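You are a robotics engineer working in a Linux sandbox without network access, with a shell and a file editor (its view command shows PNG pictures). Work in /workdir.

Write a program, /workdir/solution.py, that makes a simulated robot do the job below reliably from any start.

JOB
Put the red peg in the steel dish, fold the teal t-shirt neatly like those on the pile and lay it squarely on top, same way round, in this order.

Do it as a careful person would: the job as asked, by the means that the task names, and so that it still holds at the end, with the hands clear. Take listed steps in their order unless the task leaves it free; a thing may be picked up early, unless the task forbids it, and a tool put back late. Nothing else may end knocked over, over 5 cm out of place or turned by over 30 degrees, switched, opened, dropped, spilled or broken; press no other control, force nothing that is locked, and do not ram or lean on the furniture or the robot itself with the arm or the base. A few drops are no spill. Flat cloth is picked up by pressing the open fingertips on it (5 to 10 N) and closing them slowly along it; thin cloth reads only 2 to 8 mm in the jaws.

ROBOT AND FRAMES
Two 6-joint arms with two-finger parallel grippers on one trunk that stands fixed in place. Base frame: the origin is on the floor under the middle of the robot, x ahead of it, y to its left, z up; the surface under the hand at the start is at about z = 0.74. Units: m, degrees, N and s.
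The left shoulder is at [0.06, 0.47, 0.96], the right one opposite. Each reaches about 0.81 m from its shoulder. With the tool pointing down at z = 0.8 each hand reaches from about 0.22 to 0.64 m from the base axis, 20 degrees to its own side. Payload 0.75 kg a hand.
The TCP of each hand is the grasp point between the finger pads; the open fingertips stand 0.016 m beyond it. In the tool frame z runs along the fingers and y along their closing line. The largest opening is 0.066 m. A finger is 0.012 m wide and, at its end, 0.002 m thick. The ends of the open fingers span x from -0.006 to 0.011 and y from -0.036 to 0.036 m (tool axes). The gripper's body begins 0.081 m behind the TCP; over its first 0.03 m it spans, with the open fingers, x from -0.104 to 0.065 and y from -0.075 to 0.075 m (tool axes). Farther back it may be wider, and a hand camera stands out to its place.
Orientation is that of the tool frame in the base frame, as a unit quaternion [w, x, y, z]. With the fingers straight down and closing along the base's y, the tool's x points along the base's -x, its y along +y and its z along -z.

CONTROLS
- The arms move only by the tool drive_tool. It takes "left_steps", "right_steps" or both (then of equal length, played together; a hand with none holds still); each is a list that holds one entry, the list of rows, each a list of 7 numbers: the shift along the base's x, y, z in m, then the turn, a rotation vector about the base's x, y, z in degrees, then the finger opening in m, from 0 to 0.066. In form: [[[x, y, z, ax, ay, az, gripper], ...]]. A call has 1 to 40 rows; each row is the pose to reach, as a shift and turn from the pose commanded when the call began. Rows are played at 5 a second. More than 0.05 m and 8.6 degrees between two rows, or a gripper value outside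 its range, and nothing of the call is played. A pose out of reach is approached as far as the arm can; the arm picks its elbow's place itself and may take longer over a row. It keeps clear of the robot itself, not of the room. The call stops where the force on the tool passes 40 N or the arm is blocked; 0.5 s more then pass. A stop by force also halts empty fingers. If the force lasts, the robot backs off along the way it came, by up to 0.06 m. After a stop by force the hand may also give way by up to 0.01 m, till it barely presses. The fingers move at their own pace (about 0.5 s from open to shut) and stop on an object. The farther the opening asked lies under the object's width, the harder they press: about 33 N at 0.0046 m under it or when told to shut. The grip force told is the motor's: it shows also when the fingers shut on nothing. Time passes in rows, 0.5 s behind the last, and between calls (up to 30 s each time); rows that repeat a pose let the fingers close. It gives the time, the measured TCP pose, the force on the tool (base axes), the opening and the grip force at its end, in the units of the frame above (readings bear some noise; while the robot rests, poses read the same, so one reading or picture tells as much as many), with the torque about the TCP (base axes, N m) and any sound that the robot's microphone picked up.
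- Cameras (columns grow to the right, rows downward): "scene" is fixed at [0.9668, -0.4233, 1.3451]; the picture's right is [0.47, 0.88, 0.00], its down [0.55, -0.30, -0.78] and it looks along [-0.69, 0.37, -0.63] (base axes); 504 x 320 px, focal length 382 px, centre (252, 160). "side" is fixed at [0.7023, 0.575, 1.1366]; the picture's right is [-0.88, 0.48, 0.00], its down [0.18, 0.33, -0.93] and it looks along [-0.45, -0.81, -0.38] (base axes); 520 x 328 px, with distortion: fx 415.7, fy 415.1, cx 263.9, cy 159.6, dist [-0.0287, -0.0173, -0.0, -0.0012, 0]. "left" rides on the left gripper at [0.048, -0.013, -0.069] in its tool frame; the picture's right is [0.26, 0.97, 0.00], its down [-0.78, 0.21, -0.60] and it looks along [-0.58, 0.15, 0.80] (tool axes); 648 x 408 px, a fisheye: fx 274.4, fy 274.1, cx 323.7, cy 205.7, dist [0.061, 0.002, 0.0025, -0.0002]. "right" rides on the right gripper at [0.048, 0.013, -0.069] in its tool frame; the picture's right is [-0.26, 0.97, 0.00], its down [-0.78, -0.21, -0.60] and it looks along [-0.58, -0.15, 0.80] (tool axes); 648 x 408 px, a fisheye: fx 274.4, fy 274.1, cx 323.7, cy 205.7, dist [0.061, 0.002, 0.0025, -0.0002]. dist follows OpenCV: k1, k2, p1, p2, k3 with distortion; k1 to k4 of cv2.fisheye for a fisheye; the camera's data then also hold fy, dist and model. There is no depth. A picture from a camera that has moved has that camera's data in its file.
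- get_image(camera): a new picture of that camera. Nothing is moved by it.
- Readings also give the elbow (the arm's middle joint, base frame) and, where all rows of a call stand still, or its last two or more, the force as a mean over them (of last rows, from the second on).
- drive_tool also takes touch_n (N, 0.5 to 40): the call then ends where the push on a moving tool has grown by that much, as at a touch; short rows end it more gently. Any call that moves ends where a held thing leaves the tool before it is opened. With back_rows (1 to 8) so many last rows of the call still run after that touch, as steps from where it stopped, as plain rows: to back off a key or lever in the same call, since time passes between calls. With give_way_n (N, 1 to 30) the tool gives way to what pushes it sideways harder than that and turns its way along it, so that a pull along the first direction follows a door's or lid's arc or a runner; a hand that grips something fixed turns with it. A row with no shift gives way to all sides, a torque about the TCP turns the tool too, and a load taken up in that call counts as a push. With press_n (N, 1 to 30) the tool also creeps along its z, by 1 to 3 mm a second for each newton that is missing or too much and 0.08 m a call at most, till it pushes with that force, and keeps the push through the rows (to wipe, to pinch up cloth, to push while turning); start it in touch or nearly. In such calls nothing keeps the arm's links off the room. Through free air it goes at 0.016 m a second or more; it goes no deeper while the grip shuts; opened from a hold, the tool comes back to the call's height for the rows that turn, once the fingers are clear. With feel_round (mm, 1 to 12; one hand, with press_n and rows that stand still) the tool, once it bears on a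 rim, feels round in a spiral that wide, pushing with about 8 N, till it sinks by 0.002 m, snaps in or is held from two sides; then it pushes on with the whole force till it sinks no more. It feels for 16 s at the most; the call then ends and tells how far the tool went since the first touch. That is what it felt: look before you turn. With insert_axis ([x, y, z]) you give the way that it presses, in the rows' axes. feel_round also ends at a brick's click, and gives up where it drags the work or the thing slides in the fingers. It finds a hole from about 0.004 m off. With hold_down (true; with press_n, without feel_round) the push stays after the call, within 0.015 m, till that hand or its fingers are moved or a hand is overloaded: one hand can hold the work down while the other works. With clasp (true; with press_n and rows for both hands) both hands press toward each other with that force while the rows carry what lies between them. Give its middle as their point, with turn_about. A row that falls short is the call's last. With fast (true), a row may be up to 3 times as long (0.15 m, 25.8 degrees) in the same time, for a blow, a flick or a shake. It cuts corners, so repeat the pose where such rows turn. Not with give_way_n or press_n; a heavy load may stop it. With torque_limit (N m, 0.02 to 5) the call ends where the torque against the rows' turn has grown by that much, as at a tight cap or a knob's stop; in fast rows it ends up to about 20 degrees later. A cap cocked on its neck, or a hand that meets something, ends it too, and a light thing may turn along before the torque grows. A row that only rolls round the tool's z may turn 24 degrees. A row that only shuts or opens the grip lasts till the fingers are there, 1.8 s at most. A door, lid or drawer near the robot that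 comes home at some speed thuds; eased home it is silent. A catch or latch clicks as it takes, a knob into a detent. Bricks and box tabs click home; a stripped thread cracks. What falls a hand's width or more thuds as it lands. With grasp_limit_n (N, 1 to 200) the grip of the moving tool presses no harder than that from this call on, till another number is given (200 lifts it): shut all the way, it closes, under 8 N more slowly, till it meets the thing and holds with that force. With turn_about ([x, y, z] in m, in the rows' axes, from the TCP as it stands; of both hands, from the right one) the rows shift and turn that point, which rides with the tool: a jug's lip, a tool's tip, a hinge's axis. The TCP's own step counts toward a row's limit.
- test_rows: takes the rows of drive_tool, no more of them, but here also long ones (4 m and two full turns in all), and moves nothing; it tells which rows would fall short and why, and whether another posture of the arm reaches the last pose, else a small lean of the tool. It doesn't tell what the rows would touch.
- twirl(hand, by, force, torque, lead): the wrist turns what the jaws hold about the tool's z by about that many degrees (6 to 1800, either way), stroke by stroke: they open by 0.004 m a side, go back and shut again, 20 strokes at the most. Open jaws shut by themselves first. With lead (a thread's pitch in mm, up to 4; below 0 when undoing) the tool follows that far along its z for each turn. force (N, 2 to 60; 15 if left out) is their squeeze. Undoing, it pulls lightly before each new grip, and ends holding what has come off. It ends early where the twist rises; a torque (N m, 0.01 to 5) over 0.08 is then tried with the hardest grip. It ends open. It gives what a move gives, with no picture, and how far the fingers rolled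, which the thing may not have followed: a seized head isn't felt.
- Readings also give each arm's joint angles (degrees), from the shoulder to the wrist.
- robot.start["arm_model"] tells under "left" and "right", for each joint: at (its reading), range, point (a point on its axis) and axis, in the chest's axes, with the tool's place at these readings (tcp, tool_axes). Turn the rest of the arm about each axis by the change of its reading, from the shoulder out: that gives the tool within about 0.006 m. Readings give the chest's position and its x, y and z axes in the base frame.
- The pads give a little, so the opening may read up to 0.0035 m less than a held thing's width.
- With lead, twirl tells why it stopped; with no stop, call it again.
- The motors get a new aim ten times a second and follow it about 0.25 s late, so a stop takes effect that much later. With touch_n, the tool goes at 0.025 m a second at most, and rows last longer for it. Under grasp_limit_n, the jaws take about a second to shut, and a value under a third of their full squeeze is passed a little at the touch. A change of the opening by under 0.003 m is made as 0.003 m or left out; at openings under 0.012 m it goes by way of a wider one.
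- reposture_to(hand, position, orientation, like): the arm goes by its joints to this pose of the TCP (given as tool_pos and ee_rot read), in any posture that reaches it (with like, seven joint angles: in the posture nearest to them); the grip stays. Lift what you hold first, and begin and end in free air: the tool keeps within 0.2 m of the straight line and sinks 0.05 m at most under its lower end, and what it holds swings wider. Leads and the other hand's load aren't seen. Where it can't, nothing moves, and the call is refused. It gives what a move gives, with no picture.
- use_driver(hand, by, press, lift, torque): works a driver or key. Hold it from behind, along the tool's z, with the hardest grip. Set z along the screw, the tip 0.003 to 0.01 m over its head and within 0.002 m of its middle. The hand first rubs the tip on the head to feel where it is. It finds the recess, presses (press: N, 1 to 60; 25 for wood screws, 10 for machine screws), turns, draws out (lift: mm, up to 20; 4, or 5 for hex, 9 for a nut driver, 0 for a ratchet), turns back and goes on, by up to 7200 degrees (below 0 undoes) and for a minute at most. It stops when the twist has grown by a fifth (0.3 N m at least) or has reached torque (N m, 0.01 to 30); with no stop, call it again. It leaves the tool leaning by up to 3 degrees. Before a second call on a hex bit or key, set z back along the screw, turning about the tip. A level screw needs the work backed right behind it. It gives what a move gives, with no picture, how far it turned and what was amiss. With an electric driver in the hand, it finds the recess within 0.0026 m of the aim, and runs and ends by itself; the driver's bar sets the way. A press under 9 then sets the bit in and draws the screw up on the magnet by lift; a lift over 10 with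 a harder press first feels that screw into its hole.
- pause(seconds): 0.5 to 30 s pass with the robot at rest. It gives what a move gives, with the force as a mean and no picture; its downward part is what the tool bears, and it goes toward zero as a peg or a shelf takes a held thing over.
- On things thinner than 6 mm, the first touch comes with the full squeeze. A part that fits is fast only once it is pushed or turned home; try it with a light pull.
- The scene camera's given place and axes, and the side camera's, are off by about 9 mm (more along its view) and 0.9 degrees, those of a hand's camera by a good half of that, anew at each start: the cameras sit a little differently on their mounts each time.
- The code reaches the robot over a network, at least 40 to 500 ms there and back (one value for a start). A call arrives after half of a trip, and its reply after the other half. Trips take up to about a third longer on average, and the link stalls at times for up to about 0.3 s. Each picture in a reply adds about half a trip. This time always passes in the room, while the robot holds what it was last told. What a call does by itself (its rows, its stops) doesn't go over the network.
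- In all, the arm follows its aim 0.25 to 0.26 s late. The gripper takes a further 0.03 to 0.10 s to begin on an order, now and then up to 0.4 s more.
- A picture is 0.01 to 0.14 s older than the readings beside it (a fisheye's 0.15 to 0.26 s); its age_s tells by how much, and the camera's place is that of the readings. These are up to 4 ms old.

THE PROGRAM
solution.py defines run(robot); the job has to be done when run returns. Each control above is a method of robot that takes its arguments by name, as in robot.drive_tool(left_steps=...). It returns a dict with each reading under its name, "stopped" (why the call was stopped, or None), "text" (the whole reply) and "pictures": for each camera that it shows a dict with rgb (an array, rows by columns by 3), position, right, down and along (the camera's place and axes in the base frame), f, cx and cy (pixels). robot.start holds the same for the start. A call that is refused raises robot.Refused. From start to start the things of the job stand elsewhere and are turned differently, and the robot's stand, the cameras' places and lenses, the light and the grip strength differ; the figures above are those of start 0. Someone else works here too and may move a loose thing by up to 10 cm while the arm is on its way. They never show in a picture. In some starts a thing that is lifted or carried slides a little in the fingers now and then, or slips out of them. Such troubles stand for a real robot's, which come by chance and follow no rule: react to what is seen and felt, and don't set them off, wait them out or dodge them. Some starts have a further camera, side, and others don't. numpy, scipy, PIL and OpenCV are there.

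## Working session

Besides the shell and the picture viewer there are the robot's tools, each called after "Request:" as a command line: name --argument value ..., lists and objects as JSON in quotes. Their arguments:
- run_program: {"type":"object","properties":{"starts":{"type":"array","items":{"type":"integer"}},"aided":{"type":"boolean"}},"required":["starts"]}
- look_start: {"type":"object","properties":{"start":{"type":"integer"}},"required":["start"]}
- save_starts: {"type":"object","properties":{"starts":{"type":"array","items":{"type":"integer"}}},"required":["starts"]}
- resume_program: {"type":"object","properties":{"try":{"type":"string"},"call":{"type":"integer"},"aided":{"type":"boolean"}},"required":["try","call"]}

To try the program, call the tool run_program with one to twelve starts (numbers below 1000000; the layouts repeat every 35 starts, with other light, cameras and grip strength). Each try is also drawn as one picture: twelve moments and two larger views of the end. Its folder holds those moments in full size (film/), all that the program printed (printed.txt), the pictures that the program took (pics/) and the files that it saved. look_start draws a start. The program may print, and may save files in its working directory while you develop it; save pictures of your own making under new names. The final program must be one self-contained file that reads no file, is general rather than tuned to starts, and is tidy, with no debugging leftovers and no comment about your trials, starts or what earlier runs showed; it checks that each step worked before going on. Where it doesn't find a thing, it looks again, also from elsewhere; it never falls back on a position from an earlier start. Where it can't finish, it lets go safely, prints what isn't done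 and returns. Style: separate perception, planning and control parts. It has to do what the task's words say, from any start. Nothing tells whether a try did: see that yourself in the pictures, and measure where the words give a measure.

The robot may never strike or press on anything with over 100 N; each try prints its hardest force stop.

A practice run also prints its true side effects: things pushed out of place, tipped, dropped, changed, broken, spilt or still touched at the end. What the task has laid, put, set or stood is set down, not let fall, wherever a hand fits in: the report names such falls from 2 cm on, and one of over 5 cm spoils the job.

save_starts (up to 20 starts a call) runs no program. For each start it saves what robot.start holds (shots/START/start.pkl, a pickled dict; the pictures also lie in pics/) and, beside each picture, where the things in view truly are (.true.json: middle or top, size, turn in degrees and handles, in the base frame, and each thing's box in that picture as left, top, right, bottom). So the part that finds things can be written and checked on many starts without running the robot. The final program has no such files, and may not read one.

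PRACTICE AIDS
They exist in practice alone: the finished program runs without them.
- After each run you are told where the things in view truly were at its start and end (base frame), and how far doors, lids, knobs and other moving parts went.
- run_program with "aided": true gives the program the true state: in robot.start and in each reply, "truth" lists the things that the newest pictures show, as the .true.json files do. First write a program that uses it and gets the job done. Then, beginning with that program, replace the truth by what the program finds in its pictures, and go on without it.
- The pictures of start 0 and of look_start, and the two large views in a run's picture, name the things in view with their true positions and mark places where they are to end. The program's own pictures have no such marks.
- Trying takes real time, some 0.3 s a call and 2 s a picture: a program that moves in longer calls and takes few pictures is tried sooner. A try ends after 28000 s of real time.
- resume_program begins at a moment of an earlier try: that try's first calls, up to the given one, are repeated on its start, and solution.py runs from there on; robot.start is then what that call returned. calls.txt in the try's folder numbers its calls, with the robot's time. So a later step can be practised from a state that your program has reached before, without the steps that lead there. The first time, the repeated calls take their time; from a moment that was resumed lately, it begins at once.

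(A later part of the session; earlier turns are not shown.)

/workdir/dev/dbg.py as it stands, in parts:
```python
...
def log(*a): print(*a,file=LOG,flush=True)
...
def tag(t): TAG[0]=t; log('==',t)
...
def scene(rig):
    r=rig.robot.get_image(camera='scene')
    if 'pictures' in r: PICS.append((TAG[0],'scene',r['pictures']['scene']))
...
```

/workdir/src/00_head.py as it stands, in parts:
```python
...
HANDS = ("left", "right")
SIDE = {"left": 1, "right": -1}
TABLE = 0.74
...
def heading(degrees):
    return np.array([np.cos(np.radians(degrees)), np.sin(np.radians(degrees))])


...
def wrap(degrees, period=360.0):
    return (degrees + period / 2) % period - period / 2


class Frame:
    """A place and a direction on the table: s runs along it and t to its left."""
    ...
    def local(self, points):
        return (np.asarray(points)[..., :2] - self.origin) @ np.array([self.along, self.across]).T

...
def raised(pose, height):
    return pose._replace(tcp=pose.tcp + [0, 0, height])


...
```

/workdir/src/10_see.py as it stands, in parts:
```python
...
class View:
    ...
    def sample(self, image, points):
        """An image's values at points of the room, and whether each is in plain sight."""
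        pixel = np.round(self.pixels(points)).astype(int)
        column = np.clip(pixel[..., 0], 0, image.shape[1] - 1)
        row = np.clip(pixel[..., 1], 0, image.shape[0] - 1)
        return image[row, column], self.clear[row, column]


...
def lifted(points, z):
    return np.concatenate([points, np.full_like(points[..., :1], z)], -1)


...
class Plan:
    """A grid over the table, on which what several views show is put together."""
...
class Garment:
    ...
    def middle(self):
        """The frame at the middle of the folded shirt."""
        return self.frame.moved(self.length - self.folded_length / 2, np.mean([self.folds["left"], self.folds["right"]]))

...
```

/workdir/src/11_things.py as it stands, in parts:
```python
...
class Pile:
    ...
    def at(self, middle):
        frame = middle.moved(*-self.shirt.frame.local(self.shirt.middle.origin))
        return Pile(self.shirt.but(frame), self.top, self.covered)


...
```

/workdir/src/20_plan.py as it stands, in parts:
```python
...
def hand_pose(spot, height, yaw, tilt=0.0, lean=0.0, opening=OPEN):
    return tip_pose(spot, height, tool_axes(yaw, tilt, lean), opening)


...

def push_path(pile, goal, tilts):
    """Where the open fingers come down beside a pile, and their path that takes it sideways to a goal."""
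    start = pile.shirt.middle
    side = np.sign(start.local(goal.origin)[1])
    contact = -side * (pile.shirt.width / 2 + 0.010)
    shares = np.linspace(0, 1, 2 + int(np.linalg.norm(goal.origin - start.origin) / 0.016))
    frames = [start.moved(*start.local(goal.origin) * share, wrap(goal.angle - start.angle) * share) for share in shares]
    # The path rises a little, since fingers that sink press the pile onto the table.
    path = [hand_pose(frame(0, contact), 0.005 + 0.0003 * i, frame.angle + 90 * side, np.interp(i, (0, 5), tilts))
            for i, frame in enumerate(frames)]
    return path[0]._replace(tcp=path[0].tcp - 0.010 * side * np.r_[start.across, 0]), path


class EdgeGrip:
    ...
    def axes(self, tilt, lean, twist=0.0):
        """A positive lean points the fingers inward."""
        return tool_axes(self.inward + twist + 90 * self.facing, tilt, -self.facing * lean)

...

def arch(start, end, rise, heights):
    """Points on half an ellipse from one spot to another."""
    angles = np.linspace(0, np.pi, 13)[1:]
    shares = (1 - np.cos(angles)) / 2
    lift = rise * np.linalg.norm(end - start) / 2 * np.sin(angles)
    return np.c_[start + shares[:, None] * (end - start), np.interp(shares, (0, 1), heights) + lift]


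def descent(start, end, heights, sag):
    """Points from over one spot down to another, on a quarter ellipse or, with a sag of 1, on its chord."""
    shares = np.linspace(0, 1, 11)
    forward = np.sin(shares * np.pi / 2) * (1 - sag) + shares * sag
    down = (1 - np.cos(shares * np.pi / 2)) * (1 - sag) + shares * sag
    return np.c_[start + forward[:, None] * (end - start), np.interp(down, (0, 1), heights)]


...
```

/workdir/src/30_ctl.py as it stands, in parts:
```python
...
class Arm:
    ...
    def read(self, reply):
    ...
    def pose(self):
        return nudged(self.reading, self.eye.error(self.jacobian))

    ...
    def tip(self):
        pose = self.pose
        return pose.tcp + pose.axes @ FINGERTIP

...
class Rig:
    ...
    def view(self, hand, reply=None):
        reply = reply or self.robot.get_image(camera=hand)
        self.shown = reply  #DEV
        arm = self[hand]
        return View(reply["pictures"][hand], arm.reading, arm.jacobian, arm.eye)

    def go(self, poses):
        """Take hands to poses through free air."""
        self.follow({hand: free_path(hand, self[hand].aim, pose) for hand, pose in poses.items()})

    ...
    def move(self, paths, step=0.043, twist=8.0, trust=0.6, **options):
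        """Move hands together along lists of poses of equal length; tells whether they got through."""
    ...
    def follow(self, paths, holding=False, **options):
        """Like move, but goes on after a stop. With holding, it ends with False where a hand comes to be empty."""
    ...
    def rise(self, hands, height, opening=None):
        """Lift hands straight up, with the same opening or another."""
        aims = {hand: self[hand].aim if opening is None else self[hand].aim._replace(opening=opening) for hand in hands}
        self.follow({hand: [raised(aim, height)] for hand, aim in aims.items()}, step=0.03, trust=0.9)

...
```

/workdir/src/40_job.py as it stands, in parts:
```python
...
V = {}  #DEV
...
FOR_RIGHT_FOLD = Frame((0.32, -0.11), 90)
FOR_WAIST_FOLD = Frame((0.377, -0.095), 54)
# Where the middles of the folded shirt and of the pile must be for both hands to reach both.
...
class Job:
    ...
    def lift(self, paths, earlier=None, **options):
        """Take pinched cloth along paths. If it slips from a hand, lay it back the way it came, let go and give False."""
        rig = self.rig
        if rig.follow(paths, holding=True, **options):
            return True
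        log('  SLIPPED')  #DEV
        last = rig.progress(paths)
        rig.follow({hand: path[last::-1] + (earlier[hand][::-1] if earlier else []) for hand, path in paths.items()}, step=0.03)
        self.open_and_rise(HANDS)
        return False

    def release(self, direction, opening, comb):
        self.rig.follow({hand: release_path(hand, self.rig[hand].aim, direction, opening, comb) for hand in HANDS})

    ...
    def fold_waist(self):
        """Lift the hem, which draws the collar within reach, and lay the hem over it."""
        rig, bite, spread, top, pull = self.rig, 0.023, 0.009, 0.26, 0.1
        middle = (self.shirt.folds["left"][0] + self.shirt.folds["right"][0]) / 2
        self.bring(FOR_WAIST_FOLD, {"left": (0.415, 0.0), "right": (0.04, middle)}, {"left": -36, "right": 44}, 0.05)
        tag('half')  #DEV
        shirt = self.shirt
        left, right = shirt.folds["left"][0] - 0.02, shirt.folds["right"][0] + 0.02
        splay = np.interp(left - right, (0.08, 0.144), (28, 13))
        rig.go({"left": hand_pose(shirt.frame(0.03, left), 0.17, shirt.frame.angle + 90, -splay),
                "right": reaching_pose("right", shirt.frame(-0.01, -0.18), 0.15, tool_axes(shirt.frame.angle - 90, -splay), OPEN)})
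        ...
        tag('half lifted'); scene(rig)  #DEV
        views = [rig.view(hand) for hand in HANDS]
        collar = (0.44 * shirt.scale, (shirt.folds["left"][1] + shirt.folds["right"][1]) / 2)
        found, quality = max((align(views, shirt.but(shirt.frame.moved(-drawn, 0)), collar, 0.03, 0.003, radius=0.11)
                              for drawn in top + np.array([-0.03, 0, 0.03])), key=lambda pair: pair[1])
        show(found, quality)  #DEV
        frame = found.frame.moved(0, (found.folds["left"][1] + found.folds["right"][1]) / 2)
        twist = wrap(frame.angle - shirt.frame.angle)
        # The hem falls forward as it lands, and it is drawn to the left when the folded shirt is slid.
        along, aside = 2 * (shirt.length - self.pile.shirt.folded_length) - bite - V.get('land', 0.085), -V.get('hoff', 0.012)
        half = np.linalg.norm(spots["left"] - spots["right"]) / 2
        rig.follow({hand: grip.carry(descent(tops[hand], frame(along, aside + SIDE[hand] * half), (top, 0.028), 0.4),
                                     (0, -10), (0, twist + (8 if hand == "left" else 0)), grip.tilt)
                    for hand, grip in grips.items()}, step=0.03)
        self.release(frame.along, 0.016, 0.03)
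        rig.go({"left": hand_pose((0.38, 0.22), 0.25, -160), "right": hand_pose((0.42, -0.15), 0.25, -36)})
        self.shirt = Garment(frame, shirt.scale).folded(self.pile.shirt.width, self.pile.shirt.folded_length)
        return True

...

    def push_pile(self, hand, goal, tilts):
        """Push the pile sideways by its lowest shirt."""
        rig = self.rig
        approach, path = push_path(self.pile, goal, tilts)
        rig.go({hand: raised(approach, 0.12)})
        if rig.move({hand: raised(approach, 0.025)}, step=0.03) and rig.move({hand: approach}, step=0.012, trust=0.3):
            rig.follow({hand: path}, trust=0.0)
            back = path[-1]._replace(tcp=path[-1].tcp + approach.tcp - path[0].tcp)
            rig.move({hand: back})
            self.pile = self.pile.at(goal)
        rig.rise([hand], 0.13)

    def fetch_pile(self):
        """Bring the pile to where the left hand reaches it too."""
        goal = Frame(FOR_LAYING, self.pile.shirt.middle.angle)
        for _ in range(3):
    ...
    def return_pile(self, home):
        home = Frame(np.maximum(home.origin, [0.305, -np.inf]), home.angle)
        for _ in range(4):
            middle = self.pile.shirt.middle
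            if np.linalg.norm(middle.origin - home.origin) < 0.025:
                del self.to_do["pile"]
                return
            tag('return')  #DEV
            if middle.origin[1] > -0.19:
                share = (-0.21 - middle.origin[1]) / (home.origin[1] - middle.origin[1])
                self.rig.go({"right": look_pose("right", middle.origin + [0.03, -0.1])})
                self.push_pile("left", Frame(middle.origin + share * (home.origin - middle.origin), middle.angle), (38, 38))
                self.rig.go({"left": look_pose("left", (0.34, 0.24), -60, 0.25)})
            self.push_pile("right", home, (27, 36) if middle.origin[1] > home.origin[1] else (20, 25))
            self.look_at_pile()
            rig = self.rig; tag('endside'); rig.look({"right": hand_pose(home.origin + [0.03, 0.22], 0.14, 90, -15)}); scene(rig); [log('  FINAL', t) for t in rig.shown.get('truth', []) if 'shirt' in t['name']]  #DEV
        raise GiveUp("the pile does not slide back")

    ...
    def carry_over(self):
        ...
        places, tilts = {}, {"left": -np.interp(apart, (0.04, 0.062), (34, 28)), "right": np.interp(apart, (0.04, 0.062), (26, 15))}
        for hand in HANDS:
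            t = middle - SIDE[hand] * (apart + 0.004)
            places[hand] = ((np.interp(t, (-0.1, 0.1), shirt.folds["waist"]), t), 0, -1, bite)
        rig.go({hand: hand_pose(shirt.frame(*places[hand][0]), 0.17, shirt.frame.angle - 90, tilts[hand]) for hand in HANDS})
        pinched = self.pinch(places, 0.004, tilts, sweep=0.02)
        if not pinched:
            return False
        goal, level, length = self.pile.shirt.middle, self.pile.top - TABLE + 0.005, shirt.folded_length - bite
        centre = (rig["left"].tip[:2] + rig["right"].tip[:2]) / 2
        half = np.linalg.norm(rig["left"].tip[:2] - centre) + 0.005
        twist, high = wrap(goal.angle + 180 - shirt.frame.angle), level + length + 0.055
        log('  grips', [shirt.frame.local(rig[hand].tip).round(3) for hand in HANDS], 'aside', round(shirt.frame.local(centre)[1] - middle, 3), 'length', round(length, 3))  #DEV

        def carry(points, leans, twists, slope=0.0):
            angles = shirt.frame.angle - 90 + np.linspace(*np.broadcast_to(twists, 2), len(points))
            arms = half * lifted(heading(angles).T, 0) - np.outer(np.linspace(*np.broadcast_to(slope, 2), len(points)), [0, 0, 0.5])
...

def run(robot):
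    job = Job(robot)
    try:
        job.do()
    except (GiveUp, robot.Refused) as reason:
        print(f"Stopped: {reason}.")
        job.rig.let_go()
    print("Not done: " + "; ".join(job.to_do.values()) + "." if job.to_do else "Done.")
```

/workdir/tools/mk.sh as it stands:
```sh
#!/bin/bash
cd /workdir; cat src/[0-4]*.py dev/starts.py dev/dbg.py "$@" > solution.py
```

```bash
cd /workdir; cp -r src src_old22; python3 - <<'E'
import re
def sub(f,a,b,n=1):
    s=open(f).read(); assert s.count(a)>=1,(f,a); open(f,'w').write(s.replace(a,b) if n==0 else s.replace(a,b,n))
P='src/20_plan.py'; J='src/40_job.py'; T='src/11_things.py'
sub(P,'''    # The path rises a little, since fingers that sink press the pile onto the table.
    path = [hand_pose(frame(0, contact), 0.005 + 0.0003 * i, frame.angle + 90 * side, np.interp(i, (0, 5), tilts))
            for i, frame in enumerate(frames)]
    return path[0]._replace(tcp=path[0].tcp - 0.010 * side * np.r_[start.across, 0]), path
''','''    # The fingertips stay close to the table, or they ride up the lowest shirt's rounded edge.
    path = [hand_pose(frame(0, contact), V.get('ph', 0.002), frame.angle + 90 * side, np.interp(i, (0, 5), tilts))
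            for i, frame in enumerate(frames)]
    return path[0]._replace(tcp=path[0].tcp - (0.010 + room) * side * np.r_[start.across, 0]), path
''')
sub(P,'def push_path(pile, goal, tilts):','def push_path(pile, goal, tilts, room):')
sub(P,'''def arch(start''','''class Hold:
    """Both hands' grips on one edge of the cloth, moved as one."""

    def __init__(self, grips, tips):
        self.grips = grips
        self.centre = (tips["left"] + tips["right"])[:2] / 2
        self.half = np.linalg.norm(tips["left"][:2] - self.centre) + 0.005

    def carry(self, points, leans, twists, rolls=0.0):
        """Paths that take the middle through points; a positive roll (degrees) lifts the left hand."""
        turns, slopes = (np.linspace(*np.broadcast_to(pair, 2), len(points)) for pair in (twists, rolls))
        arms = self.half * np.c_[heading(self.grips["left"].inward - 90 + turns).T, np.radians(slopes)]
        return {hand: grip.carry(points + SIDE[hand] * arms, leans, twists, grip.tilt) for hand, grip in self.grips.items()}


def arch(start''')
open(T,'a').write('''
def overhang(view, pile):
    """By how far the shirt that is being laid stands out over the pile's right edge, near its collar."""
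    plan = Plan(pile.shirt.middle, (0.03, 0.085), (-0.15, -0.04), 0.002)
    teal, seen = view.sample(view.teal(), lifted(plan.points, pile.top + 0.008))
    edge = [t[hit].min() for t, hit in zip(plan.local[..., 1], teal & seen) if hit.any()]
    return -np.median(edge) - pile.shirt.width / 2 if edge else None

''')
s=open(T).read(); s=re.sub(r'\n+def overhang','\n\n\ndef overhang',s); open(T,'w').write(s)
sub(J,"FOR_WAIST_FOLD = Frame((0.377, -0.095), 54)","FOR_WAIST_FOLD = Frame((0.379, -0.08), 54)")
sub(J,'''        rig.follow({hand: path[last::-1] + (earlier[hand][::-1] if earlier else []) for hand, path in paths.items()}, step=0.03)
''','''        ways = {hand: (earlier[hand] if earlier else []) + path[:last + 1] for hand, path in paths.items()}
        rig.follow({hand: [raised(pose, 0.01) for pose in way[::-1]] for hand, way in ways.items()}, step=0.03)
''')
sub(J,"rig, bite, spread, top, pull = self.rig, 0.023, 0.009, 0.26, 0.1","rig, bite, spread, top, pull = self.rig, 0.023, 0.009, V.get('top', 0.29), 0.105")
sub(J,'''        # The hem falls forward as it lands, and it is drawn to the left when the folded shirt is slid.
        along, aside = 2 * (shirt.length - self.pile.shirt.folded_length) - bite - V.get('land', 0.085), -V.get('hoff', 0.012)
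        half = np.linalg.norm(spots["left"] - spots["right"]) / 2
        rig.follow({hand: grip.carry(descent(tops[hand], frame(along, aside + SIDE[hand] * half), (top, 0.028), 0.4),
                                     (0, -10), (0, twist + (8 if hand == "left" else 0)), grip.tilt)
                    for hand, grip in grips.items()}, step=0.03)
''','''        # The cloth is let down till it hangs from the fold, then swung over without slack.
        fold, half = shirt.length - self.pile.shirt.folded_length, np.linalg.norm(spots["left"] - spots["right"]) / 2
        for hand, grip in grips.items():
            t = SIDE[hand] * half - V.get('hoff', 0.007)
            swing = descent(frame(fold - 0.015, t), frame(2 * fold - bite - V.get('land', 0.03), t), (fold - bite, 0.028), V.get('sag', 0.25))
            paths[hand] = grip.carry(np.r_[np.linspace(np.r_[tops[hand], top], swing[0], 4)[:-1], swing],
                                     (0, -10), (0, twist + (8 if hand == "left" else 0)), grip.tilt)
        rig.follow({hand: path[:9] for hand, path in paths.items()}, step=0.03)
        tag('half over'); scene(rig); [rig.view(hand) for hand in HANDS]  #DEV
        rig.follow({hand: path[9:] for hand, path in paths.items()}, step=0.03)
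        tag('half landed'); scene(rig); [rig.view(hand) for hand in HANDS]; log('  LAND', [frame.local(rig[hand].tip).round(3) for hand in HANDS], 'slant', [round(np.degrees(np.arcsin(rig[hand].pose.axes[:2, 2] @ frame.along))) for hand in HANDS])  #DEV
''')
sub(J,'''    def push_pile(self, hand, goal, tilts):
        """Push the pile sideways by its lowest shirt."""
        rig = self.rig
        approach, path = push_path(self.pile, goal, tilts)
        rig.go({hand: raised(approach, 0.12)})
        if rig.move({hand: raised(approach, 0.025)}, step=0.03) and rig.move({hand: approach}, step=0.012, trust=0.3):
            rig.follow({hand: path}, trust=0.0)
            back = path[-1]._replace(tcp=path[-1].tcp + approach.tcp - path[0].tcp)
            rig.move({hand: back})
            self.pile = self.pile.at(goal)
        rig.rise([hand], 0.13)
''','''    def push_pile(self, hand, goal, tilts):
        """Push the pile sideways by its lowest shirt."""
        rig = self.rig
        for room in (0.0, 0.02, 0.04):
            approach, path = push_path(self.pile, goal, tilts, room)
            rig.go({hand: raised(approach, 0.12)})
            if (rig.move({hand: raised(approach, 0.025)}, step=0.03) and rig.move({hand: approach}, step=0.012, trust=0.3)
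                    and rig[hand].tip[2] < TABLE + 0.016):
                for first in range(0, len(path), 5):
                    rig.follow({hand: path[first:first + 5]}, trust=V.get('pl', 0.3))
                rig.move({hand: path[-1]._replace(tcp=path[-1].tcp + approach.tcp - path[0].tcp)})
                self.pile = self.pile.at(goal)
                break
        rig.rise([hand], 0.13)
''')
sub(J,"if np.linalg.norm(middle.origin - home.origin) < 0.025:","if np.linalg.norm((middle.origin - home.origin) / [0.04, 0.022]) < 1:")
s=open(J).read(); a=s.index("        goal, level, length = self.pile.shirt.middle"); b=s.index("\n\ndef run(robot)")
s=s[:a]+'''        hold = Hold(pinched[0], {hand: rig[hand].tip for hand in HANDS})
        goal, level, length = self.pile.shirt.middle, self.pile.top - TABLE + 0.005, shirt.folded_length - bite
        twist, high = wrap(goal.angle + 180 - shirt.frame.angle), level + length + 0.055
        log('  grips', [shirt.frame.local(rig[hand].tip).round(3) for hand in HANDS], 'aside', round(shirt.frame.local(hold.centre)[1] - middle, 3), 'length', round(length, 3))  #DEV
        apex = hold.centre + 0.05 * shirt.frame.along
        up = hold.carry(descent(apex, hold.centre, (high, 0.015), 0.7)[::-1], (0, hang / 2), 0)
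        if not self.lift(up, step=0.03, trust=0.9):
            return False
        tag('hanging'); scene(rig); [rig.view(hand) for hand in HANDS]  #DEV
        end = goal(bite - shirt.folded_length / 2 - V.get('px', -0.003), (middle - shirt.frame.local(hold.centre)[1]) / 2)
        start, skew = end + (length + V.get('drag', 0.03)) * goal.along, 0.0
        if not self.lift(hold.carry(lifted(np.linspace(apex, start, 9), high), (hang / 2, hang), (0, twist), (0, -2.5)), up,
                         step=0.02, trust=0.9):
            return False
        for tries_left in range(V.get('relay', 2), -1, -1):
            # The hanging end is let down in front of the pile and then drawn over its edge.
            dip = level + length - V.get('dip', 0.035)
            for height in (dip + 0.045, dip + 0.02):
                rig.follow(hold.carry(lifted(np.array([start] * 2), height), hang, twist, skew - 2.5), step=0.015, trust=0.9)
            tag('over'); scene(rig)  #DEV
            paths = hold.carry(descent(start, end, (dip, level + 0.024), 0.3), (hang, 0), (twist, twist + skew), (skew - 2.5, 0))
            rig.follow({hand: path[:7] for hand, path in paths.items()}, step=0.02)
            tag('midlay'); [rig.view(hand) for hand in HANDS]  #DEV
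            rig.follow({hand: path[7:] for hand, path in paths.items()}, step=0.02)
            tag('laying'); scene(rig); rig.view('left')  #DEV
            out = overhang(rig.view("right"), self.pile)
            log('  OVERHANG', out and round(out, 3), 'skew', round(skew, 1))  #DEV
            if out is None or abs(out - 0.005) < 0.007 or not tries_left or not all(map(rig.holds, HANDS)):
                break
            skew = np.clip(skew + V.get('gain', 330) * (out - 0.005), -12, 12)
            rig.follow(hold.carry(descent(start, end, (high, level + 0.03), 0.0)[::-1], (0, hang), twist, (0, skew - 2.5)),
                       step=0.03, trust=0.9)
        self.release(-goal.along, 0.024, 0.02)
        return True
'''+s[b:]
open(J,'w').write(s)
E
cat > dev/var.py <<'E'

VAR={0:dict(),1:dict(land=0.045),2:dict(land=0.015),3:dict(top=0.27),
4:dict(),5:dict(land=0.045,ph=0.0),6:dict(land=0.015,ph=0.0),7:dict(sag=0.05),
8:dict(sag=0.05,land=0.045,pl=0.0),9:dict(pl=0.0),10:dict(sw=-0.004),11:dict(sw=-0.004,top=0.27)}
E
tools/mk.sh dev/var.py; cat tools/stubs.py | head -60; time python3 tools/dry.py 0,1,2,3,4,5,6,7,8,9,10,11
```

```text
def _F(n,off=0): t=f.T[n]; return S.Frame(t['centre'],t['yaw']+off)
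S.find_peg=lambda *a,**k:_F('red peg'); S.find_dish=lambda *a,**k:_F('steel dish')
S.find_pile=lambda *a,**k:S.Pile(S.Garment(_F('folded orange t-shirt',90).moved(-0.3375,0),1.0).folded(0.189,0.229),0.80)
S.align=lambda v,g,*a,**k:(g,1.0)
S.find_dish.score=1
_n=[0]
def _al(v,g,*a,**k): _n[0]+=1; return g,1.0+1e-4*_n[0]
S.align=_al
_fp=S.find_pile
S.find_pile=lambda v,s,known=None:known or _fp()
_st={'peg':None}
_put=S.Job.set_peg_down
def _p(j,h): _put(j,h); _st['peg']=j.dish
S.Job.set_peg_down=_p
S.find_peg=lambda *a,**k:_st['peg'] or _F('red peg')
_h=S.Rig.holds
S.Rig.holds=lambda s,h,least=0:s[h].aim.opening<0.001
Done.
start 0 clock 275
Done.
start 1 clock 272
Done.
start 2 clock 275
Done.
start 3 clock 275
Done.
start 4 clock 276
Done.
start 5 clock 272
Done.
start 6 clock 275
Done.
start 7 clock 275
Done.
start 8 clock 278
Done.
start 9 clock 272
Done.
start 10 clock 270
Done.
start 11 clock 273
real	0m35.486s
user	0m34.531s
sys	0m1.012s
```

```bash
cd /workdir; python3 - <<'E'
def sub(f,a,b):
    s=open(f).read(); assert a in s,(f,a); open(f,'w').write(s.replace(a,b,1))
P='src/20_plan.py'; J='src/40_job.py'
sub(P,'''    def __init__(self, grips, tips):
        self.grips = grips
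''','''    def __init__(self, grips, tips, inward):
        self.grips, self.inward = grips, inward
''')
sub(P,'self.grips["left"].inward - 90','self.inward - 90')
sub(J,"for hand in HANDS})\n        goal, level","for hand in HANDS}, shirt.frame.angle)\n        goal, level")
E
cat >> tools/stubs.py <<'E'
_ov=iter([0.03,-0.05,0.0,0,0,0,0])
S.overhang=lambda *a:next(_ov)
E
tools/mk.sh dev/var.py; cat tools/dry.py | head -60; python3 tools/dry.py 0,3,7,9; grep -n "OVERHANG\|LAND" log.txt dry/log.txt 2>/dev/null | head
```

```text
# offline check: perfect robot, perception stubbed out
import sys,os,pickle,numpy as np,importlib.util,json,glob
from scipy.spatial.transform import Rotation as Rot
class Fake:
    class Refused(Exception): pass
    def __init__(s,k,S):
        s.start=pickle.load(open(f'/workdir/shots/{k}/start.pkl','rb')); s.T={}; s.S=S
        for f in glob.glob(f'/workdir/shots/{k}/pics/*.true.json'):
            for t in json.load(open(f))['things']: s.T[t['name']]=t
        s.r=dict(s.start); s.r['text']=''; s.r['stopped']=None; s.K={h:S.Chain(s.start,h) for h in S.HANDS}
    def drive_tool(s,left_steps=None,right_steps=None,**kw):
        r=dict(s.r); tr={}
        for h,st in(('left',left_steps),('right',right_steps)):
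            q=r[h+'_ee_rot']; R=Rot.from_quat([*q[1:],q[0]]); p=np.array(r[h+'_tool_pos']); tr[h]=[(p,R)]*40
            if st:
                a=np.array(st[0]); n=len(a); assert n<=40
                assert np.linalg.norm(np.diff(np.vstack([np.zeros(3),a[:,:3]]),axis=0),axis=1).max()<=0.05
                tr[h]=[(p+x[:3],Rot.from_rotvec(x[3:6],degrees=True)*R) for x in a]
                j=np.array(r[h+'_joint angles'])[[0,1,3,4,5,6]]
                for p,R in tr[h][::3]+tr[h][-1:]: j=s.K[h].inverse(s.S.Pose(p,R.as_matrix(),0),j)[0]
                r[h+'_joint angles']=np.insert(j,2,0)
                r[h+'_tool_pos']=p.tolist(); q=R.as_quat(); r[h+'_ee_rot']=[q[3],*q[:3]]; r[h+'_width']=max(0.003,a[-1,6])
        B=np.array([[x,y,z] for x,yy in((-0.104,0.04),(-0.07,0.04),(-0.03,0.075),(0,0.075),(0.035,0.075),(0.065,0.035)) for y in(-yy,-yy/2,0,yy/2,yy) for z in(-0.081,-0.105,-0.13,-0.15)]+[[0,y,z] for y in(-.036,.036) for z in(0.016,-0.03)])
        g=min(np.linalg.norm((tr['left'][i][0]+tr['left'][i][1].apply(B))[:,None]-(tr['right'][i][0]+tr['right'][i][1].apply(B)),axis=-1).min() for i in range(n))
        if g<0.035: s.S.log('  HANDS CLOSE',round(g,3))
        r['clock']+=n*0.2+0.6; s.r=r; return r
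    def get_image(s,camera): return {'pictures':s.start['pictures'],'text':''}
    def pause(s,seconds): return s.r
for k in map(int,sys.argv[1].split(',')):
    os.chdir('/tmp'); sp=importlib.util.spec_from_file_location('S','/workdir/solution.py'); S=importlib.util.module_from_spec(sp); sp.loader.exec_module(S)
    f=Fake(k,S); sh=f.T['teal t-shirt']; oc=np.array(sh['own_corners'])[:,:2]; hem=(oc[0]+oc[1])/2
    S.Arm.LAG=np.zeros(6); S.dump=lambda:0; S.find_mount=lambda v:np.zeros(3); S.FAKE=f
    S.calibrate=lambda v,e:(S.Garment(S.Frame(hem,S.bearing(np.array(sh['neck'][:2])-hem)),1.0),1.0)
    S.align=lambda v,g,**k:(g,1.0); S.search=lambda v,g,*a,**k:(g,1.0)
    if os.path.exists('/workdir/tools/stubs.py'): exec(open('/workdir/tools/stubs.py').read())
    S.run(f); t=''; bad={}
    for l in open('/tmp/log.txt').read().split('\n'):
        if l.startswith('=='): t=l
        if l.startswith(('  UNR','  PLA','  TAB','  HAN','  WRI','  ROL')): bad.setdefault((t,*l.split()[:2]),[]).append(l)
    print('start',k,'clock %.0f'%f.r['clock']); [print('  ',k[0],len(b),b[len(b)//2]) for k,b in bad.items()]
Done.
start 0 clock 301
Done.
start 3 clock 300
Done.
start 7 clock 301
Done.
start 9 clock 298
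```

```bash
cd /workdir; grep -n "OVERHANG\|LAND" /tmp/log.txt
```

```text
157:  LAND [array([0.393, 0.068]), array([ 0.393, -0.082])] slant [-6, 12]
253:  OVERHANG 0.03 skew 0.0
267:  OVERHANG -0.05 skew 8.2
281:  OVERHANG 0.0 skew -9.9
```

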